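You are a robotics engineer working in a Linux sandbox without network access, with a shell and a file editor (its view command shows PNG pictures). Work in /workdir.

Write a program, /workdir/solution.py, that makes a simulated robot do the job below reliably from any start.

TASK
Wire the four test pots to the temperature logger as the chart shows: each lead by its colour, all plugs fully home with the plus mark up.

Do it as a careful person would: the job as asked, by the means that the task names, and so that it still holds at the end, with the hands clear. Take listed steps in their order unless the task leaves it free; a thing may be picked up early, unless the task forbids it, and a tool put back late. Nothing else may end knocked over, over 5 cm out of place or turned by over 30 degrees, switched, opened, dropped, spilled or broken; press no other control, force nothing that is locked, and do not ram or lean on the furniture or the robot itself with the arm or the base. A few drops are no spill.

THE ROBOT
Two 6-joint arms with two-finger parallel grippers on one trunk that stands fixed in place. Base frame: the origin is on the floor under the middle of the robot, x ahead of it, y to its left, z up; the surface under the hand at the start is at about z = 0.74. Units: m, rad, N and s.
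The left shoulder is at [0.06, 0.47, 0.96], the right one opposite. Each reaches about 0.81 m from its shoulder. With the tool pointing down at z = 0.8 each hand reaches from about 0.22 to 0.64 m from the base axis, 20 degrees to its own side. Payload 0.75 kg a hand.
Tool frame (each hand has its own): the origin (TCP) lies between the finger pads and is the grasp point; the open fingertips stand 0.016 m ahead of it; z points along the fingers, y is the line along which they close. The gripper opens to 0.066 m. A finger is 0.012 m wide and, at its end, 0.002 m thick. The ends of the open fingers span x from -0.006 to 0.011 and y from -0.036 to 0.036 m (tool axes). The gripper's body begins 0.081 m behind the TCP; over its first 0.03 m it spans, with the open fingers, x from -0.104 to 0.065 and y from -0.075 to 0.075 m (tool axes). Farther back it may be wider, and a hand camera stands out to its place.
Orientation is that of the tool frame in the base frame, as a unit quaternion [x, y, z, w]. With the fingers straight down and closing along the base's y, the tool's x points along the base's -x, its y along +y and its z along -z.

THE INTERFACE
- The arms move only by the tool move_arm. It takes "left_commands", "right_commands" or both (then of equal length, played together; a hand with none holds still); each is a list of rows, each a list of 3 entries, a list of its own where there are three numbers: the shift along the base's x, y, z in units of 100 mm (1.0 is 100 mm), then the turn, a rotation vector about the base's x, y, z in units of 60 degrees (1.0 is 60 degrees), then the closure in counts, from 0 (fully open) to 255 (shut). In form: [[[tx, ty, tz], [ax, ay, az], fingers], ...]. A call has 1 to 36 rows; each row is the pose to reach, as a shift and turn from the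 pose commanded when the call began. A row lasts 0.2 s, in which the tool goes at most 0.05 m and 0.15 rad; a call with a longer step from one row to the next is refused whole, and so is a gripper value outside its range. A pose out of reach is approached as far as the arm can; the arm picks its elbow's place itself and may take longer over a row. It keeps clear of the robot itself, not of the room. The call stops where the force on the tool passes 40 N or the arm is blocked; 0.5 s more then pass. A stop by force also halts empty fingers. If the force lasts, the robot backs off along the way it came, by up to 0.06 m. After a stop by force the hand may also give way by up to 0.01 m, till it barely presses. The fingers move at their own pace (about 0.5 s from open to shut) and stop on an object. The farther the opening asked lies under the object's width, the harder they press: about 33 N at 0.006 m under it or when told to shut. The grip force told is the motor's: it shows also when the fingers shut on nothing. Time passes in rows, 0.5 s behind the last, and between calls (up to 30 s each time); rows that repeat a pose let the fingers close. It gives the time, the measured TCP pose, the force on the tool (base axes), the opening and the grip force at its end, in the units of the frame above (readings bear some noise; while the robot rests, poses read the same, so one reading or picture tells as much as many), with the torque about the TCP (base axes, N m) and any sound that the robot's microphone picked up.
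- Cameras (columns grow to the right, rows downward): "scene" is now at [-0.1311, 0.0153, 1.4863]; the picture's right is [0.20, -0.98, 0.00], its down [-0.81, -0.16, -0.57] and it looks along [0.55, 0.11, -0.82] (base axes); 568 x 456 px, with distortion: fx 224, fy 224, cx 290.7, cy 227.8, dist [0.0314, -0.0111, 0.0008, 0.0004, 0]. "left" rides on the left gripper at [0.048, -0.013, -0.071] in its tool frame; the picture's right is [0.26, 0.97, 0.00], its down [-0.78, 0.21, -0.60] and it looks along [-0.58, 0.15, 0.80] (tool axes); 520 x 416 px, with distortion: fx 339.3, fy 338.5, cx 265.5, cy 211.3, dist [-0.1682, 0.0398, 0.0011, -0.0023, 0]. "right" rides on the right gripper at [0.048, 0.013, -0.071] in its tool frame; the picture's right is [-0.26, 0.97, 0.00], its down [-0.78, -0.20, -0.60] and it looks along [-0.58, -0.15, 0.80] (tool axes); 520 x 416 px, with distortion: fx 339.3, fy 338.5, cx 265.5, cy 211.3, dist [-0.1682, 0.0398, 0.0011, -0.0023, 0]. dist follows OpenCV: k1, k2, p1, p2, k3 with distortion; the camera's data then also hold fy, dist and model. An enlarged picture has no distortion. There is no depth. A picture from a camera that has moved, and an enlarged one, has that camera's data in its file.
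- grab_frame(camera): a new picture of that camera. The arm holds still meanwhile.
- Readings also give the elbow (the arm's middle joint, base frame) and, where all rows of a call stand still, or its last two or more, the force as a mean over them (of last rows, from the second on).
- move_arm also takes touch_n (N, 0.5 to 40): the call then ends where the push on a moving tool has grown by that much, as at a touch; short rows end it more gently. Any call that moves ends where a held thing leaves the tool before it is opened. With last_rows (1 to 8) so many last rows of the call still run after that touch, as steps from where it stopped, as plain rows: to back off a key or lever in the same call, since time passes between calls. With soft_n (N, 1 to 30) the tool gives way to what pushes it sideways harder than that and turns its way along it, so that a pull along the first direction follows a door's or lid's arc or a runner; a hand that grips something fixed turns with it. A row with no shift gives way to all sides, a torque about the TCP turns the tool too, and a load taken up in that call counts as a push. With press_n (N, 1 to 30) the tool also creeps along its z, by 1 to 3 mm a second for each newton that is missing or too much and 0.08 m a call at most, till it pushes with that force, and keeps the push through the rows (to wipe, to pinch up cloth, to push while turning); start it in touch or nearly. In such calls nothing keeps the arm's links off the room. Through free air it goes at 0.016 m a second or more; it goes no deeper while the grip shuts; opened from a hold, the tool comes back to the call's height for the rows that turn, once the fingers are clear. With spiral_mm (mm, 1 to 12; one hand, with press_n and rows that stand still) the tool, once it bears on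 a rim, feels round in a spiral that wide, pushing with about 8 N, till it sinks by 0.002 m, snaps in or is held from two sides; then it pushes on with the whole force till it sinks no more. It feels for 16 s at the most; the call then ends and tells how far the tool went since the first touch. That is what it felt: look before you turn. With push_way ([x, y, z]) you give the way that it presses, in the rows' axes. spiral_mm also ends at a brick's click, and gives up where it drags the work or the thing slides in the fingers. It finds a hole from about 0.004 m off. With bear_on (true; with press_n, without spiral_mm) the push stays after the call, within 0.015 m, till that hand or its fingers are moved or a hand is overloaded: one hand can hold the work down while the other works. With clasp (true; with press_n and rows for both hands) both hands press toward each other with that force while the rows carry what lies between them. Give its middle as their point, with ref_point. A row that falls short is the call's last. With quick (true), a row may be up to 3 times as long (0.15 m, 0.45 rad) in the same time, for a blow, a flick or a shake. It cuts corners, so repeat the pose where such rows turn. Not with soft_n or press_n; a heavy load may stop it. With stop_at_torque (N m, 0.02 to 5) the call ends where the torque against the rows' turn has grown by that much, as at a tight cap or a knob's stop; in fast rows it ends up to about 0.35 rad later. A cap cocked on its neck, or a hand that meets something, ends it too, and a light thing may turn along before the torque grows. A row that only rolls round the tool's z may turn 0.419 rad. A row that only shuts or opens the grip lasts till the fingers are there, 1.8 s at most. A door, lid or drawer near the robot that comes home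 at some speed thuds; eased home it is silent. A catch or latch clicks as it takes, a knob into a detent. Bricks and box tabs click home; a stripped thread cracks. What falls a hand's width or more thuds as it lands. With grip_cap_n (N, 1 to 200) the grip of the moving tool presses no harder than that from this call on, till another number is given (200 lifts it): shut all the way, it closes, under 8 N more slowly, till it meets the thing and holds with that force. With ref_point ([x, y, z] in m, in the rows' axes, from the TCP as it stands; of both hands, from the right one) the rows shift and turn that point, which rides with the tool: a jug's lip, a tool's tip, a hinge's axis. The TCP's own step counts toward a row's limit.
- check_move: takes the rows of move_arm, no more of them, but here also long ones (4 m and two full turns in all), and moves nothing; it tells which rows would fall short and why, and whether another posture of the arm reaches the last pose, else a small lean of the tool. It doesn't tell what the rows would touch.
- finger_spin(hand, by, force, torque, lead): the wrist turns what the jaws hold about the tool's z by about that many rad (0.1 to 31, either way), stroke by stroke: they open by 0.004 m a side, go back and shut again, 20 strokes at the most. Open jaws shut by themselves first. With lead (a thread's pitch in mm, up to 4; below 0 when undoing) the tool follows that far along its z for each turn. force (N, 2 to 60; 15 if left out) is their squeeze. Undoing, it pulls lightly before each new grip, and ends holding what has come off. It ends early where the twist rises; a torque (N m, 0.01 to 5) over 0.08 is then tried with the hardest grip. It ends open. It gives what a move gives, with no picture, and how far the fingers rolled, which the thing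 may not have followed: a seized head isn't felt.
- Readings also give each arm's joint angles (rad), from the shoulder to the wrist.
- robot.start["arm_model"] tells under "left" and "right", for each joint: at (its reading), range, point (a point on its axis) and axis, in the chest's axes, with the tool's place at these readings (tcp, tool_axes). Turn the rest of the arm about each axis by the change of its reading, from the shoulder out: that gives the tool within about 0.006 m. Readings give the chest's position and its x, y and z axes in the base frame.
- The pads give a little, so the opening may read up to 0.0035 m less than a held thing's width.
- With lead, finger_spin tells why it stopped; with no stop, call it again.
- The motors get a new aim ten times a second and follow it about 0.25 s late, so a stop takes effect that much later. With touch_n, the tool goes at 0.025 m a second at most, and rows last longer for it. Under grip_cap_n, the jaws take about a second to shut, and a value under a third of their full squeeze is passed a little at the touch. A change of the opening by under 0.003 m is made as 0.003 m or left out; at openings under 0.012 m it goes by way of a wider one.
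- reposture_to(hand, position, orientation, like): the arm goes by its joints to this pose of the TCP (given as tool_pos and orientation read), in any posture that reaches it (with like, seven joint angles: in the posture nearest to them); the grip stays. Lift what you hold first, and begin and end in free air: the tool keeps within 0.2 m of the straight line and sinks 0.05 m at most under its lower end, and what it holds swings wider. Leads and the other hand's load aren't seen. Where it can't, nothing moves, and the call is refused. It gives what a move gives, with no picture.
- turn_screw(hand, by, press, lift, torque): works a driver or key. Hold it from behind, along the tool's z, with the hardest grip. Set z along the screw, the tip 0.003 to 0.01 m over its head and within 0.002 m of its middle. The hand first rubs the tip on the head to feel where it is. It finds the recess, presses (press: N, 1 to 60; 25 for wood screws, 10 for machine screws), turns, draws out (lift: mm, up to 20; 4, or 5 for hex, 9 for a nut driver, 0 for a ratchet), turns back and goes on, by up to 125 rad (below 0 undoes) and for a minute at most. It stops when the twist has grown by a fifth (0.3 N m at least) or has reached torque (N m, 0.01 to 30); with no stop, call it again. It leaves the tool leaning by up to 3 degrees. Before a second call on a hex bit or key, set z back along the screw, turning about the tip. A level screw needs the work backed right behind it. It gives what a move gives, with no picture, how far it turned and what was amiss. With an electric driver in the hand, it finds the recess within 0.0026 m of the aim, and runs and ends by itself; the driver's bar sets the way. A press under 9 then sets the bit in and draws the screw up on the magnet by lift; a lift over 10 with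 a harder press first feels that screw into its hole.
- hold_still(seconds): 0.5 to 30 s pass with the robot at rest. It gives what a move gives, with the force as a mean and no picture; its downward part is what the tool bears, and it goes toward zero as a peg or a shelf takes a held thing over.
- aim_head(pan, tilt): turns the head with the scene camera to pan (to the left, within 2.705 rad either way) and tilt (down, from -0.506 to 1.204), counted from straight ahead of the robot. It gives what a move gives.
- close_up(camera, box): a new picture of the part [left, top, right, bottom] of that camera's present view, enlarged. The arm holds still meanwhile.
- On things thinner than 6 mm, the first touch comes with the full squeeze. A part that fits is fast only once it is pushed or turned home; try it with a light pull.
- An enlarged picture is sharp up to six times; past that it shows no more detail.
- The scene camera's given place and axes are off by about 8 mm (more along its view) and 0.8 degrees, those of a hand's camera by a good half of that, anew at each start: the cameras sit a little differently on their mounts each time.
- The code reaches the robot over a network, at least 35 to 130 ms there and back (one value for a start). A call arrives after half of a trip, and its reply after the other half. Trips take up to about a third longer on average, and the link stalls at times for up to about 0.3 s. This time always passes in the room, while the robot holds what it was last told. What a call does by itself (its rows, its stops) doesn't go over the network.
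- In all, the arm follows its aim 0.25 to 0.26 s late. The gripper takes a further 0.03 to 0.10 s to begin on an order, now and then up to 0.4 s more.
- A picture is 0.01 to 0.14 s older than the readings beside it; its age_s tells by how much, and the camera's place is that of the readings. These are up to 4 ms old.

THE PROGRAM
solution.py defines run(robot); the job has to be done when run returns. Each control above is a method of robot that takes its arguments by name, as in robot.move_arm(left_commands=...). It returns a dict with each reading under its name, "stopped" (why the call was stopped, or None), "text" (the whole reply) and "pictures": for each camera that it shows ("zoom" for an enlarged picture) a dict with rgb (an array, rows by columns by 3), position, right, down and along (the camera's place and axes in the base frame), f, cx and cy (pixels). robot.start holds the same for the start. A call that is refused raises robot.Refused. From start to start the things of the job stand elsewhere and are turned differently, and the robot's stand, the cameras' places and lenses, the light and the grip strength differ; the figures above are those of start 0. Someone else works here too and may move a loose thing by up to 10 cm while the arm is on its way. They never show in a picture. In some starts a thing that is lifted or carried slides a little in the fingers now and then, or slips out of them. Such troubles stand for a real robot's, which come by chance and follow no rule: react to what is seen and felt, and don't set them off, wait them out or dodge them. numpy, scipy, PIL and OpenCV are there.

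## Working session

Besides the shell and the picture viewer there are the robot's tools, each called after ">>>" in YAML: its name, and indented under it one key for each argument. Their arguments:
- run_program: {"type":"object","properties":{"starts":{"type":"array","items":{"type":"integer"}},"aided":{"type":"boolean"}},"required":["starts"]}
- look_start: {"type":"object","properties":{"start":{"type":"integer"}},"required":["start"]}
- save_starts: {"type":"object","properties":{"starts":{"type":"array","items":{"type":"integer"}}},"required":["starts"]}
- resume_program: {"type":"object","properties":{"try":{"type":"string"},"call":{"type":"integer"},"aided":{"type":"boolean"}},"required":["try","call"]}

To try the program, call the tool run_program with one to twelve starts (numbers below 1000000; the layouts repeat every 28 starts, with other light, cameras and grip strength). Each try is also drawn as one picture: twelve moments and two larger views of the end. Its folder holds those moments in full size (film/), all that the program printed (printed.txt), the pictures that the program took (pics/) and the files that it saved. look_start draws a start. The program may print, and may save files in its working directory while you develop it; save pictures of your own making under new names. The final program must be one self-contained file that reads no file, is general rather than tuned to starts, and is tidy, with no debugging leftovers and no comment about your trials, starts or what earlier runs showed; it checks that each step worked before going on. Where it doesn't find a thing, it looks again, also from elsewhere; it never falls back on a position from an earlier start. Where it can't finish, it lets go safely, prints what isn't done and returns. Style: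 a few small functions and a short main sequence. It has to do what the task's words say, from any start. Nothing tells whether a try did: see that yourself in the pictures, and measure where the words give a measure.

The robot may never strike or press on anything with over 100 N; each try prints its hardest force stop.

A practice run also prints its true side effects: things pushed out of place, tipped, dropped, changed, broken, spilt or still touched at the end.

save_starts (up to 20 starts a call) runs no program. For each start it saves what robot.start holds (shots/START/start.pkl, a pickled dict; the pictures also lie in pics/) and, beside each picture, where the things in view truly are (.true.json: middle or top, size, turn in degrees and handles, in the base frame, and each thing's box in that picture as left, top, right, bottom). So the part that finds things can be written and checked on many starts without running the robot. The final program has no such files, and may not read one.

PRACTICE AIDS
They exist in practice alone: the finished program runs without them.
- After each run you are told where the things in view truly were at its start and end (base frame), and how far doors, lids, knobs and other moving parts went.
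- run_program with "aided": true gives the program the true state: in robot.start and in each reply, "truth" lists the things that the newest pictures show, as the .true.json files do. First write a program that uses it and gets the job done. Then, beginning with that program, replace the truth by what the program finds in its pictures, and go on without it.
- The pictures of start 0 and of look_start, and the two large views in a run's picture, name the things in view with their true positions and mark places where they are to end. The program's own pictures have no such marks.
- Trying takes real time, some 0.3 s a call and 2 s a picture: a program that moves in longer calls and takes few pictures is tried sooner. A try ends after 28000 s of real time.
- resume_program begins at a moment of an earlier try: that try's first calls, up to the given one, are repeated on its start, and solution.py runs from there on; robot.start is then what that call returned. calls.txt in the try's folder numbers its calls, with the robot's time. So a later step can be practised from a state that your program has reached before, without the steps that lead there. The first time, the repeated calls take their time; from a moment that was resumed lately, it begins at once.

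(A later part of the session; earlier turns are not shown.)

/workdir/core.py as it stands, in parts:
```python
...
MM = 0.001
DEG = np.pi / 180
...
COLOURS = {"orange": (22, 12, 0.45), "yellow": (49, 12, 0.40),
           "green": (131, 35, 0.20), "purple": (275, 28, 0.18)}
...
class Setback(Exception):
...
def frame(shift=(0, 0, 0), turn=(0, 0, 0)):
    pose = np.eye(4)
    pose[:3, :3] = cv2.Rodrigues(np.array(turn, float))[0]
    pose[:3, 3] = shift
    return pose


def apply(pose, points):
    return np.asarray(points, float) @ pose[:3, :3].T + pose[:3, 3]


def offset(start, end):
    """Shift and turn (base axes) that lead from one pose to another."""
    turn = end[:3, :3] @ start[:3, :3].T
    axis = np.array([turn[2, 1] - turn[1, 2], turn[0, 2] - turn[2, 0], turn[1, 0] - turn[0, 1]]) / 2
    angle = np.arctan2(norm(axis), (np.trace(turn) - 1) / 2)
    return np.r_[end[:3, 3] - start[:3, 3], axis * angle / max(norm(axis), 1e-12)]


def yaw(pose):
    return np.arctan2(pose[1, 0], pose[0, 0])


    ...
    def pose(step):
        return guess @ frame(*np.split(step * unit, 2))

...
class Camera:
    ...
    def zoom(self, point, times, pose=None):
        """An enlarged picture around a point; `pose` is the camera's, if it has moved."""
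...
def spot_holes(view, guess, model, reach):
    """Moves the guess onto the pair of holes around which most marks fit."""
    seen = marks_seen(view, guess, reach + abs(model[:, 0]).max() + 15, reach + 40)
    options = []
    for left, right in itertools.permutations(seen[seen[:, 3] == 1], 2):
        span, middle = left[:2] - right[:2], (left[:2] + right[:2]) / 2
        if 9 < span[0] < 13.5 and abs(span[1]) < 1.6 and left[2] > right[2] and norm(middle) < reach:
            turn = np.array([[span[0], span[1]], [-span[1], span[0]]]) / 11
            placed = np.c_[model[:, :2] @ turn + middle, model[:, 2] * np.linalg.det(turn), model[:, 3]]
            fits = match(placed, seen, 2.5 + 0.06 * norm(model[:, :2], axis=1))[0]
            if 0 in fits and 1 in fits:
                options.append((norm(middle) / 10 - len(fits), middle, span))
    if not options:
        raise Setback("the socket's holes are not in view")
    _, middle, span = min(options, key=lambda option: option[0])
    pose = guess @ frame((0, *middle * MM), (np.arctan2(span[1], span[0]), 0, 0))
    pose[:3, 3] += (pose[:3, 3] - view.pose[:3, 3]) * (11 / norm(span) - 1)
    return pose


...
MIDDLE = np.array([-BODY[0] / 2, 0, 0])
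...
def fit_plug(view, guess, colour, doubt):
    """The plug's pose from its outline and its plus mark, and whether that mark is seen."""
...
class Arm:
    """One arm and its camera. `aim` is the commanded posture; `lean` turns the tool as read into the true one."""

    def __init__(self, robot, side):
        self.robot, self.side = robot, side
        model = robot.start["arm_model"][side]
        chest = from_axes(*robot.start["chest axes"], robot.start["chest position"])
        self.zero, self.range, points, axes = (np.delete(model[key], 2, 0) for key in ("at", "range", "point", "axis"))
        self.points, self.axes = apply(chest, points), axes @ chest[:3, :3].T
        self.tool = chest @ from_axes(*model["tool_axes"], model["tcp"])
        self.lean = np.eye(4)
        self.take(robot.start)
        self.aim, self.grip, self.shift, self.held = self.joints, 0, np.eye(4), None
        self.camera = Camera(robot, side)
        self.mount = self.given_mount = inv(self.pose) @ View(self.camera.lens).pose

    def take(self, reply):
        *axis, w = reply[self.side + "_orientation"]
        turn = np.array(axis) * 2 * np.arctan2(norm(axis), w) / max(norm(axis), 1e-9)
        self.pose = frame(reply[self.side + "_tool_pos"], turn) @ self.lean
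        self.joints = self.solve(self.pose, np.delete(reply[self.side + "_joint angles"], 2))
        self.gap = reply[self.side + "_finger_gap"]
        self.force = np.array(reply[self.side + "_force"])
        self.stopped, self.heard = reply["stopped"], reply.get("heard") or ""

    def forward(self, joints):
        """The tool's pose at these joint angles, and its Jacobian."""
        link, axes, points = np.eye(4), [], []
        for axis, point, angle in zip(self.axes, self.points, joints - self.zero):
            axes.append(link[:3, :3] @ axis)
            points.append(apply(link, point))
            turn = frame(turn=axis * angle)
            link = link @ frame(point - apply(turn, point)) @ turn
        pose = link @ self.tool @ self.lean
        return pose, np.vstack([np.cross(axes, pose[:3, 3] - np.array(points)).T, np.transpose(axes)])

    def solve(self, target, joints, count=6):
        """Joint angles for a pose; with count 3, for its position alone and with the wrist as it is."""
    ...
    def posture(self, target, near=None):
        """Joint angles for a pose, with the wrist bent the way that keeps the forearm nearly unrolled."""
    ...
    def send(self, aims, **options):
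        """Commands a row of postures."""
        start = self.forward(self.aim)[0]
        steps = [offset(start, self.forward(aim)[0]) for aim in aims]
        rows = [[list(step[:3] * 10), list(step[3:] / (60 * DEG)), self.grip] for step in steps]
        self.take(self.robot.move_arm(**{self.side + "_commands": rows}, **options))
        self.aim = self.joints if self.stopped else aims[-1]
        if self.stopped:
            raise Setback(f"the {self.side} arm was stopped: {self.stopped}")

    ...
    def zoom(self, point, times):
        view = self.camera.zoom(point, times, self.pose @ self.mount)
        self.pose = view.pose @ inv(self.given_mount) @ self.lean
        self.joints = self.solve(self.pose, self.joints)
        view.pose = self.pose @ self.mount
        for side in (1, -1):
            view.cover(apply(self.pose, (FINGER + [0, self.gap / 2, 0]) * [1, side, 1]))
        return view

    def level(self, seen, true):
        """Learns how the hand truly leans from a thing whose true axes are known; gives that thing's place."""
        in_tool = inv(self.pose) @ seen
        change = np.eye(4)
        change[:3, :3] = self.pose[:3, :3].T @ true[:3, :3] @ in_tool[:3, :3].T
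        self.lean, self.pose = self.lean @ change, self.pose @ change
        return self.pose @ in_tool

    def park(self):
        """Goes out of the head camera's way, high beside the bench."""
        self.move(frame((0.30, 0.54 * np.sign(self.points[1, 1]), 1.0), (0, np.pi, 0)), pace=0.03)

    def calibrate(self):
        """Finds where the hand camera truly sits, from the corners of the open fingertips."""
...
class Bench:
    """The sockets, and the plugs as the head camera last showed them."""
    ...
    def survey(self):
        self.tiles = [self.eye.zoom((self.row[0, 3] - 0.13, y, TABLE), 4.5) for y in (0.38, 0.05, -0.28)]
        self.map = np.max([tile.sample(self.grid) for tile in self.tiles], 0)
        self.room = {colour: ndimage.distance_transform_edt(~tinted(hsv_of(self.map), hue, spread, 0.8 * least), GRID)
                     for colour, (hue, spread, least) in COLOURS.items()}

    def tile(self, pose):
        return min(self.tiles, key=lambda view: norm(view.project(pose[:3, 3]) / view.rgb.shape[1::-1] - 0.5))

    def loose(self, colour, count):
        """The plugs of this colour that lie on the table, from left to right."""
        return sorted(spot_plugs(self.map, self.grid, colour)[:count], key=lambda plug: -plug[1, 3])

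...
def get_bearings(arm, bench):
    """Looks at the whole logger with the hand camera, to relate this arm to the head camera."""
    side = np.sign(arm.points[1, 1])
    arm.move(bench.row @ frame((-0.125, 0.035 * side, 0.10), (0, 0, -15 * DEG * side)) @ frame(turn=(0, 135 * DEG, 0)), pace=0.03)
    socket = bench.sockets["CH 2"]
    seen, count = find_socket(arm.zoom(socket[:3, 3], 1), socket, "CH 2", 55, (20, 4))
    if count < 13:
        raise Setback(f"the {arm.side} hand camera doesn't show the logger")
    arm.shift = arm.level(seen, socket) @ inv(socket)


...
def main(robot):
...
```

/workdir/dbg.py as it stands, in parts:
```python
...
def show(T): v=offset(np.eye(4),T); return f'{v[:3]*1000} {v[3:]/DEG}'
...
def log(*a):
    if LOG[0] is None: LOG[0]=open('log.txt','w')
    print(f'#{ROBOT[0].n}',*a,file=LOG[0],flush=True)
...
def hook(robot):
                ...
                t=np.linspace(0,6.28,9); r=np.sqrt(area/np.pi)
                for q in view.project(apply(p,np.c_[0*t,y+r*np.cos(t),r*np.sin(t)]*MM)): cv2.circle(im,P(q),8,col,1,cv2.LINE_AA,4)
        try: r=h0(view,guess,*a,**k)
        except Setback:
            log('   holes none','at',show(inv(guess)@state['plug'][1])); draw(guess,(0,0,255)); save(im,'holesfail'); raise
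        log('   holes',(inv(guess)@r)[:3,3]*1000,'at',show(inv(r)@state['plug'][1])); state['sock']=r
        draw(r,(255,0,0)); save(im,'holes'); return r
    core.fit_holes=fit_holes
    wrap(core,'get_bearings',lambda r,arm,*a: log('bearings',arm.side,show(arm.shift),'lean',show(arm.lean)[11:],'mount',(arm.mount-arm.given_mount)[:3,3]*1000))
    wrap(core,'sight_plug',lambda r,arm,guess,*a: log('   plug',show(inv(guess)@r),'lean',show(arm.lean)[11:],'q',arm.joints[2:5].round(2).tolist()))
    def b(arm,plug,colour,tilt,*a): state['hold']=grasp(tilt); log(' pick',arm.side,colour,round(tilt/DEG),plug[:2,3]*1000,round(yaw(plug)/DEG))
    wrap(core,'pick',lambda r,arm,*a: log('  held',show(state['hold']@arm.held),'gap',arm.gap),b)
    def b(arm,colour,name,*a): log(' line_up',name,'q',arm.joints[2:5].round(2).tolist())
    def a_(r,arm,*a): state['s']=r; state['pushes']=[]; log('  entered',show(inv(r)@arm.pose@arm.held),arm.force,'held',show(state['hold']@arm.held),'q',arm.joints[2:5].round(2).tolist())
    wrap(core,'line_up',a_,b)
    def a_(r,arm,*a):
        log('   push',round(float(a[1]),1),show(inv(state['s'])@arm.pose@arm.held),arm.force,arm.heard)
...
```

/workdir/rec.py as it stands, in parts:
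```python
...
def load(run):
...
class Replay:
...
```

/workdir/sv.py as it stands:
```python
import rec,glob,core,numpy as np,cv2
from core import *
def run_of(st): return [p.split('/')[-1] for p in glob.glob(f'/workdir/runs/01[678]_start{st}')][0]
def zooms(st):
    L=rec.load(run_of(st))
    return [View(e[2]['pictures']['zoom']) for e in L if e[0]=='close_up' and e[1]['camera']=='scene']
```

View /workdir/v/m.png

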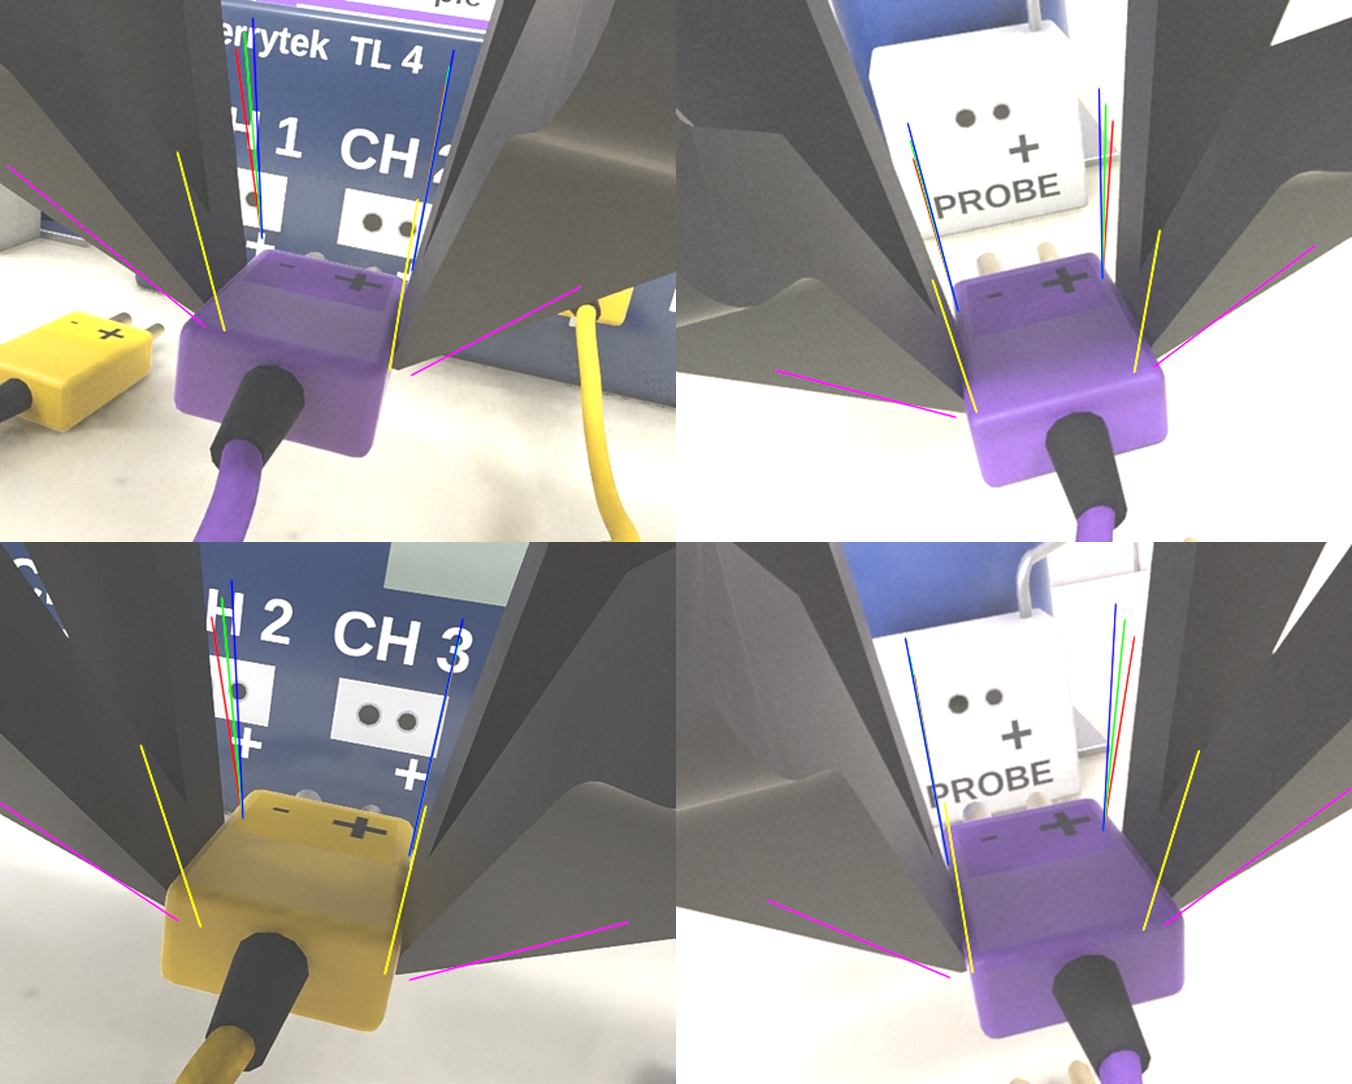

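```bash
cd /workdir && grep -hE "line_up (CH|pot)|holes |entered" runs/014*/log.txt | grep -v FAILED | sed -E 's/.*line_up (.* [0-9]) q.*/\n\1/; s/.*holes \[(.*)\] at \[([^]]*)\].*/ | \2/; s/.*entered \[([^]]*)\].*/ => \1/' | tr -s ' ' | awk '{ if ($0=="") printf "\n"; else printf "%s", $0 }'; echo; grep -hE "holes " runs/014*/log.txt | sed -E 's/.*holes \[([^]]*)\] at.*/\1/' | head -50 | paste - - - -
```

```text
CH 3 | -60.4 0.6 -1.3 | -41.1 -1. 0.7 | -29.7 1.7 -0.9 | -20.9 -0.4 -1.6 => -13.1 -1.3 -0. 
CH 3 | -61.5 1.2 4.5 | -40.7 0.1 -1.6 | -28.1 0.3 0.7 | -21.9 -0.8 -0.4 => -12.5 -0.8 -0.5
CH 3 | -61.6 -0.4 6.  | -40.7 -1. -1.1 | -29. 0.3 0.6 | -21.1 0.6 -0.3 => -10.7 -0.6 0.3
CH 2 | -62.9 0. -2.3 | -40.7 -2.4 -1.  | -29. 0. -0.2 | -21.7 0.7 -0.8 => -10.4 -0.3 0.1
pot 4 | -62. -4.1 -3.3 | -42.1 0.1 -0.8 | -28.3 2.6 -0.6 | -22.3 0.3 0.4 => -12.8 0.1 -1.8
CH 3
CH 3 | -62.4 -1.9 -1.  | -42.2 -1.3 0.4 | -30.3 0.3 -0.3 | -21.8 -0.8 0.6 => -10. -0. -0.
CH 2
CH 2
CH 2
CH 2 | -64.4 0. -2.7 | -42.6 -0.6 -1.1 | -30.9 -0.7 -0.6 | -21.2 -0.1 0.6 => -10.8 -0.1 -0.5
pot 1 | -64.2 -0.9 -4.  | -43.9 -1.6 -3.4 | -33. -1.6 -1.7 | -22. -1.1 -0.3 => -9.3 0.5 -0.8
pot 4 | -60.2 -0.8 -0.1 | -40.8 0.8 -1.9 | -30.6 0.4 -0.4 | -21.4 0.7 -0.3 => -10.8 0.4 -0.1
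pot 2 | -62.8 -0.1 -0.8 | -41.7 0.1 -0.9 | -30.8 -0.7 -0.6 | -21.3 0.2 0.5 => -9.8 0.3 -0.4
CH 1 | -61.6 1.2 -3.6 | -42.7 -0.5 -0.7 | -31.1 -1.3 0.1 | -21.3 0.1 0.1 => -10.2 -0. -0.2
 0.7  0.2 -0.1	 0.4  0.2 -0.5	 0.1 -0.   0. 	-0.9 -0.1  0.1
 0.8 -0.9 -0.4	 0.2 -0.2 -0.3	-0.4  0.  -0.4	-0.5 -0.   0.1
 0.7 -0.6 -0.8	 0.1  0.2 -0.4	 0.5  0.  -0.5	-0.7  0.2  0.1
1.3 0.  0.1	 0.5  0.  -0.4	 0.2 -0.3 -0.3	-1.   0.2  0.4
1.4 0.4 0.2	 2.  -0.6 -0.1	 1.1 -0.  -0.4	-0.5 -0.   0.1
#28 line_up FAILED the socket's holes are not in view	1.8 0.6 0.6	1.6 0.6 0.4	 0.4  0.3 -0. 
-0.3  0.1  0.3	#96 line_up FAILED the socket's holes are not in view	#99 line_up FAILED the socket's holes are not in view	#102 line_up FAILED the socket's holes are not in view
2.  0.3 0.9	1.8 0.4 1. 	 1.1  0.1 -0. 	-0.6 -0.1  0.4
3.3 0.8 3.1	3.7 1.4 2.6	2.9 2.  1.1	0.4 1.  0.5
 0.2 -0.6 -1.6	 1.2 -0.6  0.2	 1.1 -0.2 -0.2	-0.7 -0.3  0.3
 1.9 -0.5 -0.4	1.4 0.4 0.2	 1.1  0.1 -0. 	-0.9  0.2  0.1
1.8 0.3 0.9	1.8 0.7 0.2	0.9 0.2 0.2	-0.4  0.1  0.3
```

```bash
cd /workdir && cat > t17.py <<'E'
from sv import *
import json,pickle,os
np.set_printoptions(precision=2,suppress=True,linewidth=200)
rows=[]
for st in range(28):
    R=rec.Replay(run_of(st))
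    arms=[Arm(R,s) for s in ('left','right')]
    for a in arms: a.park(); a.calibrate()
    b=Bench(R); b.survey()
    for k in range(3): b.eye.zoom(b.row[:3,3],3)
    T=json.load(open(f'shots/{st}/pics/000_scene.true.json'))['things']
    A=[];B=[]
    for c in COLOURS:
        for p in b.loose(c,2):
            try: p=fit_plug(b.tile(p),p,c,(3,3,0.1,0.1,0.1,6))[0]
            except Setback: pass
            m=apply(p,MIDDLE); ts=[np.array(t['centre']) for t in T if t['name']==c+' plug']
            if not ts: continue
            t=min(ts,key=lambda t:norm(t-m))
            if norm(t-m)<0.05: A.append(m[:2]); B.append(t[:2])
    A=np.array(A);B=np.array(B)
    M=cv2.estimateAffinePartial2D(A*1000,B*1000,method=cv2.LMEDS)[0]
    p=b.sockets['CH 2'][:3,3]; true=np.r_[M@np.r_[p[:2]*1000,1]/1000,0.78]
    for a in arms:
        try: get_bearings(a,b)
        except Setback as e: a.park(); continue
        raw=a.pose@inv(a.lean); w=offset(raw,a.pose)[3:]
        e=true-(p+a.shift[:3,3])
        rows.append((st,a.side,w,e,a.forward(a.joints)[1],a.pose,true-p,(a.mount-a.given_mount)[:3,3]))
        a.park()
    print(st,(true-p)*1000,np.arctan2(M[1,0],M[0,0])/DEG,yaw(b.row)/DEG,flush=True)
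pickle.dump(rows,open('bear.pkl','wb'))
E
sed -i 's/options.append((norm(middle) \/ 10 - len(fits), middle, span))/options.append((2 * norm(middle) \/ reach - len(fits), middle, span))/; s/socket, "CH 2", 55, (20, 4))/socket, "CH 2", 80, (20, 4))/' core.py; python3 t17.py | awk '{printf "%s | ", $0} NR%2==0 {print ""}' | cut -c1-170; python3 - <<'E'
import pickle,numpy as np
np.set_printoptions(precision=2,suppress=True,linewidth=200)
rows=pickle.load(open('/workdir/bear.pkl','rb')); print(len(rows))
for side in ('left','right'):
    r=[x for x in rows if x[1]==side]
    W=np.array([x[2] for x in r]); E=np.array([x[3] for x in r])
    print(side,'lean sd',W.std(0)*57.3,'mean',W.mean(0)*57.3,'err sd',E.std(0)*1000,'mean',E.mean(0)*1000)
    X=np.c_[W,np.ones(len(W))]; C=np.linalg.lstsq(X,E,rcond=None)[0]; print(C.T); print('res',(E-X@C).std(0)*1000)
    Q=np.array([np.linalg.solve(x[4],np.r_[x[3],x[2]]) for x in r]); print('joint sd',Q.std(0)*57.3,'mean',Q.mean(0)*57.3)
E
```

```text
0 [ 6.3  -2.65  0.  ] -0.023413918322829356 -0.02574099070686528 | 1 [-2.3  -1.94  0.  ] -0.43046001360092967 0.5249391617898879 | 
2 [ -1.91 -12.     0.  ] -0.15639277496400342 0.08115205329929509 | 3 [11.24  9.76  0.  ] 0.404304792811368 -0.43906029923606904 | 
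4 [-8.89  3.71  0.  ] -0.23864567973822493 0.23076433469764362 | 5 [5.07 6.58 0.  ] -0.8011317377798179 0.9304073265235077 | 
6 [ -6.07 -10.95   0.  ] -0.389815994350748 0.3640942032459416 | 7 [-14.02   1.56   0.  ] 0.12987993998896322 -0.11957388033292154 | 
8 [1.16 2.07 0.  ] -0.40072695701164396 0.4005641911739161 | 9 [-1.2   0.84  0.  ] 0.12798451339663527 -0.1563644020391133 | 
10 [-6.24  5.9   0.  ] -0.4318539182993486 0.4967259695393093 | 11 [-4.13  7.39  0.  ] 0.11230048197284381 -0.09582993178260597 | 
12 [-5.31 -0.25  0.  ] -1.367218037650874 1.4778283244871797 | 13 [-9.14 -6.63  0.  ] 0.45571101372205564 -0.5651030718343721 | 
14 [3.67 0.89 0.  ] -0.0642098603405522 0.08939688354970582 | 15 [-7.2   4.82  0.  ] -0.648689001904425 0.7264994729226514 | 
16 [-9.08 -1.37  0.  ] 0.05889524162824223 -0.014300212478115991 | 17 [ 4.75 -0.69  0.  ] -0.5576223153616552 0.634119188206252 | 
18 [4.8  4.57 0.  ] 0.12171806479926457 -0.20832476786905946 | 19 [ 7.75 -5.75  0.  ] -0.8467276303617283 1.0819876587281803 | 
20 [-11.42   3.52   0.  ] 0.42750297916589014 -0.38466701551650373 | 21 [-2.94 -0.4   0.  ] -0.7849292816924437 0.8300110341987139 | 
22 [-13.45   7.25   0.  ] -0.08368021364626967 0.11164507405573622 | 23 [12.88  7.98  0.  ] 0.04639832600837427 -0.055391304698697234 | 
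24 [24.16  0.11  0.  ] 0.8912866040821245 -0.9996087899660402 | 25 [-15.9   -9.39   0.  ] 0.4249889441518403 -0.4790750589651788 | 
26 [-21.93  12.17   0.  ] 0.3812578029958002 -0.14951033446318668 | 27 [-10.03   2.12   0.  ] 1.024112304300676 -1.074209661632509 | 
55
left lean sd [1.44 1.27 3.04] mean [-0.11 -0.78 -0.26] err sd [8.79 9.65 2.25] mean [ 0.8  -3.25  1.98]
[[ 0.19 -0.06  0.16  0.  ]
 [ 0.18  0.14  0.14 -0.  ]
 [-0.02 -0.07 -0.01  0.  ]]
res [2.04 3.06 1.47]
joint sd [1.22 0.54 0.92 2.41 1.46 2.16] mean [ 0.3   0.23 -0.45 -1.12  0.29  0.78]
right lean sd [2.55 1.67 2.3 ] mean [-0.48 -0.84 -0.21] err sd [7.12 8.61 3.39] mean [ 4.   -1.71  1.63]
[[-0.16 -0.01 -0.14  0.  ]
 [ 0.17 -0.15  0.11 -0.  ]
 [ 0.03 -0.11  0.    0.  ]]
res [2.73 3.24 1.85]
joint sd [1.   0.7  1.19 2.38 1.46 3.36] mean [-0.2   0.11 -0.2  -0.98  0.51  0.25]
```

```bash
cd /workdir && python3 - <<'E'
import pickle,numpy as np
np.set_printoptions(precision=2,suppress=True,linewidth=200)
rows=pickle.load(open('/workdir/bear.pkl','rb'))
for side in ('left','right'):
    r=[x for x in rows if x[1]==side]
    Q=np.array([np.linalg.solve(x[4],np.r_[x[3],x[2]]) for x in r])*57.3
    print(side); print(np.corrcoef(Q.T)); u,s,v=np.linalg.svd(Q-Q.mean(0),full_matrices=False); print(s/np.sqrt(len(Q))); print(v)
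    print(Q[:14])
    print(r[0][4])
E
```

```text
left
[[ 1.   -0.35  0.4  -0.74 -0.62  0.32]
 [-0.35  1.   -0.88  0.07  0.84 -0.15]
 [ 0.4  -0.88  1.   -0.38 -0.93  0.35]
 [-0.74  0.07 -0.38  1.    0.49 -0.42]
 [-0.62  0.84 -0.93  0.49  1.   -0.26]
 [ 0.32 -0.15  0.35 -0.42 -0.26  1.  ]]
[3.03 1.8  1.48 0.73 0.23 0.11]
[[-0.31  0.06 -0.18  0.72  0.32 -0.49]
 [ 0.21 -0.03  0.04 -0.38 -0.23 -0.87]
 [ 0.04 -0.32  0.47  0.47 -0.68  0.02]
 [ 0.89 -0.02 -0.3   0.32  0.07  0.05]
 [ 0.15 -0.58  0.52 -0.06  0.6  -0.05]
 [-0.18 -0.75 -0.62 -0.09 -0.14  0.03]]
[[ 0.52  0.31 -0.59 -1.35  0.72  0.53]
 [ 0.53  1.05 -1.33 -2.17  1.76  4.98]
 [-1.84 -0.05 -0.14  1.87  0.4  -0.84]
 [ 0.55 -0.18  0.79 -3.57 -1.07  3.77]
 [-2.18  1.01 -1.74  2.18  3.3  -0.72]
 [-1.45  0.83 -2.2   2.22  3.96  0.06]
 [ 0.53 -0.28  0.77 -0.08 -1.07  2.61]
 [ 0.47  0.65 -1.69  0.03  1.57 -3.61]
 [-0.13  0.73 -1.55 -1.08  1.61 -0.62]
 [ 0.58  0.93 -1.38 -1.86  1.13 -1.94]
 [ 0.42 -0.46  0.54 -0.17 -1.03  1.87]
 [ 0.17 -0.39 -0.47  4.28  0.01  0.55]
 [ 0.74 -0.24 -0.08 -0.99 -0.66  2.28]
 [ 1.94 -0.34  0.4  -2.76 -1.26  2.64]]
[[-0.35 -0.05 -0.19 -0.06  0.08 -0.  ]
 [-0.34  0.07  0.3   0.04  0.18  0.  ]
 [-0.   -0.48 -0.32 -0.07  0.03 -0.  ]
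 [ 0.    0.85  0.85 -0.38  0.61 -0.68]
 [ 0.    0.53  0.53  0.61 -0.41  0.18]
 [-1.    0.   -0.    0.7   0.68  0.71]]
right
[[ 1.   -0.    0.15 -0.83 -0.44  0.62]
 [-0.    1.   -0.94 -0.09  0.67 -0.17]
 [ 0.15 -0.94  1.   -0.1  -0.74  0.26]
 [-0.83 -0.09 -0.1   1.    0.23 -0.38]
 [-0.44  0.67 -0.74  0.23  1.   -0.48]
 [ 0.62 -0.17  0.26 -0.38 -0.48  1.  ]]
[3.73 2.15 1.65 0.7  0.38 0.17]
[[-0.21  0.04 -0.11  0.39  0.22 -0.86]
 [ 0.22  0.11 -0.12 -0.87  0.13 -0.39]
 [ 0.03 -0.35  0.61 -0.08 -0.64 -0.3 ]
 [-0.3  -0.33  0.56 -0.14  0.68  0.1 ]
 [-0.9   0.19 -0.13 -0.25 -0.26  0.06]
 [-0.08 -0.85 -0.52 -0.07 -0.03  0.01]]
[[ 0.49 -0.65  1.   -0.78 -2.02  5.99]
 [-0.91  1.08 -2.04 -1.38  2.54 -5.08]
 [-0.47 -0.44  0.5   1.22 -0.95 -3.91]
 [-1.21  0.03 -0.76  3.26  1.29 -3.85]
 [-0.62  0.44 -0.93 -1.56  1.4  -3.45]
 [-1.43 -0.29  0.57  0.5  -0.15  0.43]
 [ 0.34 -0.73  1.27 -1.09 -1.98  4.72]
 [ 2.22  0.13  0.1  -7.21 -0.1   4.09]
 [ 0.1   0.52 -0.56 -3.02  0.82  2.74]
 [ 0.27  1.27 -2.35 -1.88  2.47  1.88]
 [-2.56  0.1  -0.66  3.85  1.66 -2.23]
 [ 0.03  0.62 -0.59 -1.56  1.1   2.22]
 [-0.99 -0.26  0.74 -1.43 -0.54 -0.84]
 [-0.95 -0.18 -0.13  1.63  0.92 -1.99]]
[[-0.52 -0.04 -0.1  -0.1   0.03 -0.  ]
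 [ 0.34 -0.09 -0.25 -0.01 -0.2  -0.  ]
 [ 0.   -0.61 -0.36 -0.1  -0.02 -0.  ]
 [ 0.   -0.92 -0.92  0.35 -0.71  0.68]
 [ 0.    0.39  0.39  0.83 -0.06  0.19]
 [ 1.    0.   -0.   -0.43 -0.7  -0.71]]
```

```bash
cd /workdir && python3 - <<'E'
import pickle,numpy as np,rec
from core import *
np.set_printoptions(precision=2,suppress=True,linewidth=200)
rows=pickle.load(open('/workdir/bear.pkl','rb'))
for side in ('left','right'):
    r=[x for x in rows if x[1]==side]; sg=1 if side=='left' else -1
    Q=np.array([np.linalg.solve(x[4],np.r_[x[3],x[2]]) for x in r])
    arms=[]
    for x in r:
        R=type('R',(),{})(); R.start=pickle.load(open(f'shots/{x[0]}/start.pkl','rb')); arms.append(Arm(R,side))
    print(side,'start poses',np.array([a.pose[:3,3] for a in arms]).std(0),np.array([a.pose[:3,3] for a in arms]).mean(0))
    E=np.array([a.forward(a.joints)[1]@q for a,q in zip(arms,Q)]); print('at start',E[:,:3].std(0)*1000,E[:,3:].std(0)/DEG)
    a=arms[0]
    for pos in ((0.3,0.2,0.8),(0.4,0.15,0.8),(0.45,0.3,0.8),(0.3,0.4,0.8),(0.4,0.15,1.0),(0.3,0.25,1.0),(0.45,0.05,0.8)):
        for t in (0,25):
            T=frame(np.array(pos)*[1,sg,1],(0,np.pi-t*DEG,0)); J=a.forward(a.posture(T))[1]; E=Q@J.T
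            print(pos,t,E[:,:3].std(0)*1000,E[:,3:].std(0)/DEG,end=' | ')
        print()
E
grep -hA1 " pick " runs/01[234]*/log.txt | grep -E "pick|plug" | paste - - | cut -c1-130
```

```text
left start poses [0.04 0.05 0.03] [0.33 0.18 1.06]
at start [4.48 4.56 2.35] [1.57 2.13 2.02]
(0.3, 0.2, 0.8) 0 [3.23 4.64 1.61] [1.09 1.64 2.76] | (0.3, 0.2, 0.8) 25 [5.96 7.01 1.34] [1.22 0.97 3.15] | 
(0.4, 0.15, 0.8) 0 [3.68 6.01 2.05] [1.35 1.82 2.52] | (0.4, 0.15, 0.8) 25 [5.41 8.33 1.95] [1.27 1.28 2.94] | 
(0.45, 0.3, 0.8) 0 [1.87 6.21 1.88] [1.57 1.46 2.62] | (0.45, 0.3, 0.8) 25 [3.76 9.29 1.82] [1.32 0.89 3.04] | 
(0.3, 0.4, 0.8) 0 [2.05 3.89 1.22] [1.17 1.24 2.93] | (0.3, 0.4, 0.8) 25 [3.65 5.93 1.13] [1.73 0.64 2.83] | 
(0.4, 0.15, 1.0) 0 [4.21 5.73 2.26] [1.63 2.09 2.11] | (0.4, 0.15, 1.0) 25 [4.45 6.41 2.39] [1.37 2.09 2.21] | 
(0.3, 0.25, 1.0) 0 [3.81 4.54 2.47] [1.61 2.04 2.17] | (0.3, 0.25, 1.0) 25 [4.05 4.79 2.46] [1.31 2.07 2.3 ] | 
(0.45, 0.05, 0.8) 0 [4.98 7.12 2.52] [1.49 2.11 2.19] | (0.45, 0.05, 0.8) 25 [5.89 8.72 2.71] [1.29 1.81 2.57] | 
right start poses [0.02 0.03 0.03] [ 0.33 -0.1   1.02]
at start [3.58 4.55 2.24] [1.58 2.12 2.81]
(0.3, 0.2, 0.8) 0 [3.4  4.76 1.5 ] [1.26 1.5  3.11] | (0.3, 0.2, 0.8) 25 [5.47 7.07 1.59] [1.97 1.12 2.96] | 
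(0.4, 0.15, 0.8) 0 [3.34 5.07 1.96] [1.52 1.66 2.96] | (0.4, 0.15, 0.8) 25 [4.74 7.38 1.93] [2.02 1.29 2.79] | 
(0.45, 0.3, 0.8) 0 [3.69 4.69 1.77] [1.66 1.34 3.02] | (0.45, 0.3, 0.8) 25 [4.88 7.71 1.68] [2.04 0.85 2.9 ] | 
(0.3, 0.4, 0.8) 0 [4.8  3.16 1.15] [1.23 1.18 3.22] | (0.3, 0.4, 0.8) 25 [9.06 6.62 2.13] [1.96 1.12 3.11] | 
(0.4, 0.15, 1.0) 0 [3.41 4.98 2.13] [1.79 1.92 2.83] | (0.4, 0.15, 1.0) 25 [3.61 5.7  2.68] [2.03 1.96 2.39] | 
(0.3, 0.25, 1.0) 0 [4.05 4.68 2.72] [1.78 1.87 2.82] | (0.3, 0.25, 1.0) 25 [4.07 4.94 3.48] [2.01 1.96 2.42] | 
(0.45, 0.05, 0.8) 0 [3.45 5.56 2.44] [1.67 1.94 2.82] | (0.45, 0.05, 0.8) 25 [4.3  7.23 2.6 ] [2.02 1.73 2.55] | 
#16 pick left yellow 25 [462.3  98. ] -10	#18    plug [5.4 6.1 0. ] [-0.   0.   3.3] lean [-2.6  2.7 -3.6] q [1.65, -0.41, 0.55]
#58 pick right purple 25 [ 433.4 -108.9] -20	#60    plug [ 0.3  4.1 -0.1] [ 0.  -0.   2.5] lean [ 1.5 -1.9 -3.7] q [1.52, -0.51, 0
#97 pick left yellow 40 [477.5 -12.9] -20	#99    plug [-3.2 -1.1  0.8] [-0.   0.  -4.1] lean [-3.6  0.8 -3.3] q [1.4, -0.89, 0.47]
#16  pick left yellow 36 [502.9 216.5] 0	#18    plug [-1.5 -0.2 -0.9] [-0.  -0.  -0.5] lean [ 1.4 -3.7 -0.3] q [1.9, -1.02, 0.5]
#16  pick left yellow 36 [452.   28.7] -10	#18    plug [ 2.1  1.7 -1. ] [-0.  -0.   2.5] lean [-4.2  1.5 -3.2] q [1.54, -0.83, 0.5
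#16  pick left yellow 36 [503.  216.2] 0	#18    plug [-3.4 -0.  -3. ] [-0. -0. -0.] lean [ 1.4 -1.5 -0.1] q [1.89, -1.0, 0.49]
#86  pick left purple 33 [448.7 -72.3] -30	#88    plug [-2.8 -0.4 -1.7] [ 0.  -0.   0.4] lean [-0.2 -2.3  0.2] q [0.99, -0.4, 0.78
#119  pick right green 26 [ 390.8 -191.1] 0	#121    plug [ 4.1 -0.5 -3.8] [ 0.  -0.   2.2] lean [1.1 2.  0.2] q [2.1, -0.84, 0.52]
#139  pick right purple 26 [ 402.8 -130.1] -40	#141    plug [ 4.2  1.8 -3. ] [ 0.  -0.   0.8] lean [ 2.2  1.4 -0.3] q [1.49, -0.55
#16  pick left yellow 36 [451.8  28.7] -10	#18    plug [ 2.2  1.9 -0.7] [ 0.  -0.   2.5] lean [-4.2  1.5 -3.2] q [1.54, -0.83, 0.5
#52  pick left purple 33 [437.8 -59.3] -10	#54    plug [ 8.8  3.1 -4.1] [ 0. -0.  0.] lean [-3.7  1.7 -2.4] q [1.04, -0.61, 0.83]
#59 pick FAILED the purple plug doesn't show its plus mark	#67  pick left purple 36 [431.8 -73.3] -10
#69    plug [2.6 2.4 0.3] [-0.   0.  -2.8] lean [-3.6  2.9 -2.5] q [1.01, -0.67, 0.85]	#76 pick FAILED the fingers did not close o
#84  pick left purple 36 [433.8 -77.3] -10	#86    plug [ 1.8  2.8 -0.4] [-0.  -0.  -2.6] lean [-3.4  3.2 -2.6] q [1.0, -0.74, 0.85
#114  pick left purple 33 [431.  -82.2] -20	#116    plug [1.9 6.5 1.5] [0.  0.  3.5] lean [-3.   2.4 -2.9] q [1.05, -0.57, 0.76]
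#148  pick left yellow 26 [459.8  98.7] -10	#150    plug [ 8.5  5.1 -0.5] [ 0.  -0.   1.5] lean [-3.4  2.4 -3.7] q [1.68, -0.51, 0
#182  pick right purple 26 [ 429.6 -113. ] -50	#184    plug [-3.4  4.1 -2.2] [-0.   0.  -2.6] lean [ 0.8 -0.7 -3.4] q [1.22, -0.47
#215  pick right green 26 [ 367.5 -218.9] 10	#217    plug [3.8 2.2 0.3] [-0.   0.  -2.5] lean [ 1.5 -0.7 -4.7] q [2.28, -0.84, 0.3
#235  pick right green 26 [ 350.4 -282. ] -70	#237    plug [-4.4  4.2 -3.5] [-0.   0.  -3.2] lean [-0.  -3.4 -3.9] q [1.97, -0.48,
#255  pick left green 22 [323.   35.5] 20	#257    plug [ 8.2  3.6 -3.3] [0.  0.  7.4] lean [-4.8  0.8 -3.3] q [1.47, -0.52, 1.01]
#289  pick left green 26 [349.5 -19.2] -60	#291    plug [ 0.3 19.7 -1.5] [ 0.  -0.  -0.1] lean [-3.8  1.9 -4.2] q [1.63, 0.2, 0.44
#323  pick left orange 26 [333.  279.8] -20	#325 sight_plug FAILED the orange plug is not where it was
#325 pick FAILED the orange plug is not where it was	#333  pick left orange 26 [333.  279.8] -20
```

```bash
cd /workdir && cp core.py core_a.py && python3 - <<'E'
s=open('core.py').read()
s=s.replace('''    """One arm and its camera. `aim` is the commanded posture; `lean` turns the tool as read into the true one."""''','''    """One arm and its camera. `aim` is the commanded posture; `error` is by how much the joints are off their readings."""''')
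s=s.replace('''        self.lean = np.eye(4)
        self.take(robot.start)
''','''        self.error = np.zeros(6)
        self.take(robot.start)
''')
s=s.replace('''        self.pose = frame(reply[self.side + "_tool_pos"], turn) @ self.lean
        self.joints = self.solve(self.pose, np.delete(reply[self.side + "_joint angles"], 2))
''','''        self.locate(frame(reply[self.side + "_tool_pos"], turn), np.delete(reply[self.side + "_joint angles"], 2))
''')
s=s.replace('''    def forward(self, joints):''','''    def locate(self, pose, joints):
        """Works out the true posture and pose from the ones that are read."""
        self.joints = self.solve(pose, joints) + self.error
        self.pose = self.forward(self.joints)[0]

    def forward(self, joints):''')
s=s.replace("pose = link @ self.tool @ self.lean","pose = link @ self.tool")
s=s.replace('''        start = self.forward(self.aim)[0]
        steps = [offset(start, self.forward(aim)[0]) for aim in aims]
''','''        start = self.forward(self.aim - self.error)[0]
        steps = [offset(start, self.forward(aim - self.error)[0]) for aim in aims]
''')
s=s.replace('''        self.pose = view.pose @ inv(self.given_mount) @ self.lean
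        self.joints = self.solve(self.pose, self.joints)
''','''        self.locate(view.pose @ inv(self.given_mount), self.joints - self.error)
''')
s=s.replace('''        change = np.eye(4)
        change[:3, :3] = self.pose[:3, :3].T @ true[:3, :3] @ in_tool[:3, :3].T
        self.lean, self.pose = self.lean @ change, self.pose @ change
        return self.pose @ in_tool
''','''        spread = inv(self.forward(self.posture(self.over(0.35, 0.28, 0.8)))[1]) * np.repeat([3.5 * MM, 2.3 * DEG], 3)
        for _ in range(2):
            step = spread @ np.linalg.pinv(self.forward(self.joints)[1][3:] @ spread) @ offset(self.pose @ in_tool, true)[3:]
            self.error, self.joints, self.aim = self.error + step, self.joints + step, self.aim + step
            self.pose = self.forward(self.joints)[0]
        return self.pose @ in_tool

    def over(self, x, y, z):
        """The pose that points straight down at a place on this arm's own side."""
        return frame((x, y * np.sign(self.points[1, 1]), z), (0, np.pi, 0))
''')
s=s.replace("self.move(frame((0.30, 0.54 * np.sign(self.points[1, 1]), 1.0), (0, np.pi, 0)), pace=0.03)","self.move(self.over(0.30, 0.54, 1.0), pace=0.03)")
open('core.py','w').write(s)
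d=open('dbg.py').read()
d=d.replace("'lean',show(arm.lean)[11:]","'err',arm.error/DEG")
open('dbg.py','w').write(d)
E
cat > t18.py <<'E'
import core,dbg,rec,sys,os,numpy as np
from core import *
os.makedirs('/tmp/w',exist_ok=True); os.chdir('/tmp/w')
R=rec.Replay(sys.argv[1]); dbg.hook(R)
def move(s,*t,**k):
    while R.log[R.n+1][0]=='move_arm':
        rows=R.log[R.n+1][1].get(s.side+'_commands')
        if rows is None or rows[0][2]!=s.grip: break
        s.take(R.move_arm())
        if len(rows)<36: break
    s.aim=s.joints
core.Arm.move=move
core.Arm.send=lambda s,*a,**k: s.take(R.move_arm())
try: core.main(R)
except BaseException as e: print(repr(e)[:100])
E
for r in 014_start4 014_start3; do python3 t18.py $r | tail -1; grep -A1 -E " pick |line_up (CH|pot)|bearings" /tmp/w/log.txt | grep -E "plug \[|sock [0-9]+.*at|bearings" | cut -c1-120; echo OLD;  grep -A1 -E "line_up (CH|pot)" runs/$r/log.txt | grep -E "sock [0-9]+.*at" | cut -c1-60; done
```

```text
SystemExit('diverged at 327: close_up for move_arm')
#9 bearings left [-15.   -2.2   1. ] [-0. -0. -0.] err [-1.1  1.3 -2.6  2.8  4.3 -0.7] mount [ 1.9 -0.8  3.7]
#12 bearings right [-16.1   8.6  -1.2] [-0.  0.  0.] err [ 0.4  0.7 -1.3 -1.4  2.1 -2.8] mount [ 0.3 -6.  -4.4]
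#18    plug [-0.6  1.5 -3.7] [0.  0.  2.2] err [-1.1  1.4 -2.6  2.8  4.4 -0.8] q [1.49, -0.78, 0.66]
#31    sock 4 [-3.8  1.9 -4.3] [ 0.2 -0.2  0.4] at [-96.9  -0.8   2.8] [ 0.   1.  -0.9]
#54    plug [-5.4 -0.4 -3.9] [ 0.  0. -2.] err [-0.9  1.3 -2.5  2.3  4.1 -0.7] q [1.0, -0.57, 0.9]
#69    plug [-3.9  2.6 -5.7] [ 0.   0.  -3.4] err [-1.3  1.4 -2.6  3.1  4.3 -1.6] q [0.97, -0.62, 0.92]
#86    plug [-4.   3.5 -7.1] [ 0.   0.  -3.2] err [-1.5  1.1 -2.2  3.7  3.6 -1.8] q [0.96, -0.68, 0.92]
#116    plug [-4.6  1.8 -3.2] [0.  0.  2.6] err [-0.8  1.3 -2.4  2.   4.1 -0.5] q [1.0, -0.53, 0.83]
#126    sock 4 [-3.4 -1.6 -2.9] [-0.1  0.1 -0.8] at [-96.5  -3.3  12.5] [ 0.8 -2.2  0.9]
#150    plug [ 1.9  0.6 -3.9] [0.  0.  0.8] err [-1.   1.4 -2.7  2.4  4.5 -0.2] q [1.63, -0.46, 0.6]
#160    sock 2 [10.   6.4  4. ] [ 0.7  0.  -0.5] at [-98.9  -5.4   9.6] [-0.1 -3.6  0.8]
#184    plug [-2.6  1.  -3.7] [ 0.  -0.  -2.6] err [ 0.1  0.5 -0.9 -0.6  1.5 -3.2] q [1.2, -0.48, 1.29]
#194    sock 8 [ 3.1 -0.7  0.9] [-0.6  0.  -0.3] at [-99.3   1.7   3.8] [0.2 4.  0.9]
#217    plug [ 4.9  1.7 -1.9] [ 0.  -0.  -2.6] err [ 0.4  0.6 -1.1 -1.3  1.8 -3.2] q [2.26, -0.86, 0.38]
#237    plug [-2.6  6.6 -1.1] [ 0.  -0.  -3.1] err [ 0.7  1.2 -2.1 -2.3  3.5 -2.7] q [1.94, -0.52, 1.09]
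#257    plug [-2.9  3.3 -3.7] [0.  0.  6.9] err [-0.9  1.7 -3.2  2.3  5.4  0.2] q [1.42, -0.48, 1.1]
#267    sock 7 [ 3.1  1.9 -2.1] [ 0.1  0.1 -0.5] at [-108.1   -7.7    4.8] [-1.7  2.7  0.2]
#291    plug [ -3.2  -9.9 -14.3] [-0.  -0.  -2.5] err [ 0.1  3.  -5.5 -0.5  9.3  4.5] q [1.53, 0.19, 0.61]
#301    sock 4 [-2.4 -7.8  7.9] [-1.6 -1.8  0.5] at [-101.    -1.5    4.8] [ 5.6 -3.  -1.5]
#325    plug [ 5.1 -0.8 -1.5] [0.  0.  0.5] err [-0.7  1.  -1.8  1.2  3.   0. ] q [2.56, 1.71, -0.05]
OLD
#31    sock 4 [1.7 2.  1.4] [ 0.1 -0.7  0.9] at [-96.7  -0.8
#126    sock 4 [ 1.  -1.4 -3.4] [-0.8  0.8 -1.1] at [-96.3  
#160    sock 2 [ 3.9  0.7 -5.9] [ 0.2 -0.  -0.2] at [-98.7  
#194    sock 8 [3.  0.5 8.5] [ 0.9 -2.  -0.9] at [-99.7   1.
#267    sock 7 [9.5 5.2 4. ] [ 1.3 -1.4 -0.4] at [-108.2   -
#301    sock 4 [ 4.2  1.5 -3.1] [-3.8  0.6  0.5] at [-100.5 
AttributeError("'NoneType' object has no attribute 'held' and no __dict__ for setting new attributes
#9 bearings left [8.4 5.8 2.6] [-0. -0.  0.] err [ 1.1 -0.2  0.2 -2.8 -0.4  3.2] mount [-6.6  3.3  8.3]
#12 bearings right [10.1 10.5 -3.2] [ 0. -0. -0.] err [-1.   0.4 -0.7  2.6  1.2 -3. ] mount [-1.7  0.9  5.9]
#18    plug [-0.1  0.2 -4.1] [0.  0.  0.1] err [ 1.1 -0.2  0.2 -2.8 -0.4  3.2] q [1.9, -1.05, 0.49]
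#28    sock 4 [-0.8  0.6  1.1] [ 0.1 -0.7  0.3] at [-92.4   2.5  -0.3] [ 0.3 -0.6 -0.1]
#43    sock 5 [-1.9 -0.4  0.3] [-0.   0.2 -0.1] at [-93.2  -0.9   1.5] [ 0.  -4.4 -0.9]
#65    sock 6 [-1.1 -0.5  1. ] [-0.  -0.1  0.1] at [-94.2   3.1  -1. ] [ 0.8 -3.4 -1.4]
#88    plug [-3.1  0.6 -0.8] [0.  0.  0.6] err [ 1.3 -0.4  0.6 -3.3 -1.1  3.6] q [1.0, -0.46, 0.76]
#98    sock 4 [-1.3  1.5 -2.9] [-0.1  0.3 -0.5] at [-91.3   1.2   8. ] [-0.1 -1.  -0. ]
#121    plug [-0.3 -1.  -3.3] [-0.   0.   1.9] err [-1.5  0.2 -0.3  3.9  0.5 -4.3] q [2.1, -0.77, 0.53]
#141    plug [-3.8  0.3 -1.6] [-0.   0.   1.3] err [-0.9  0.4 -0.7  2.2  1.2 -2.6] q [1.48, -0.51, 1.14]
#151    sock 4 [0.3 1.2 2.2] [ 0.7 -0.5  0.1] at [-102.7    6.2    7.7] [1.7 0.6 0.3]
OLD
#28    sock 4 [-3.1 -1.3 -2.6] [ 0.2  0.3 -0.4] at [-92.6   
#43    sock 5 [-1.  -0.2  0.4] [-0.   0.5 -0.6] at [-93.3  -
#65    sock 5 [-0.2  0.3  1.2] [-0.2  0.4  0.4] at [-94.5   
#98    sock 4 [-3.5  0.8 -1.4] [ 0.8 -0.2 -0. ] at [-91.1   
#151    sock 4 [ 3.5 -0.3 -2.2] [-0.6 -0.   0.4] at [-101.9 
```

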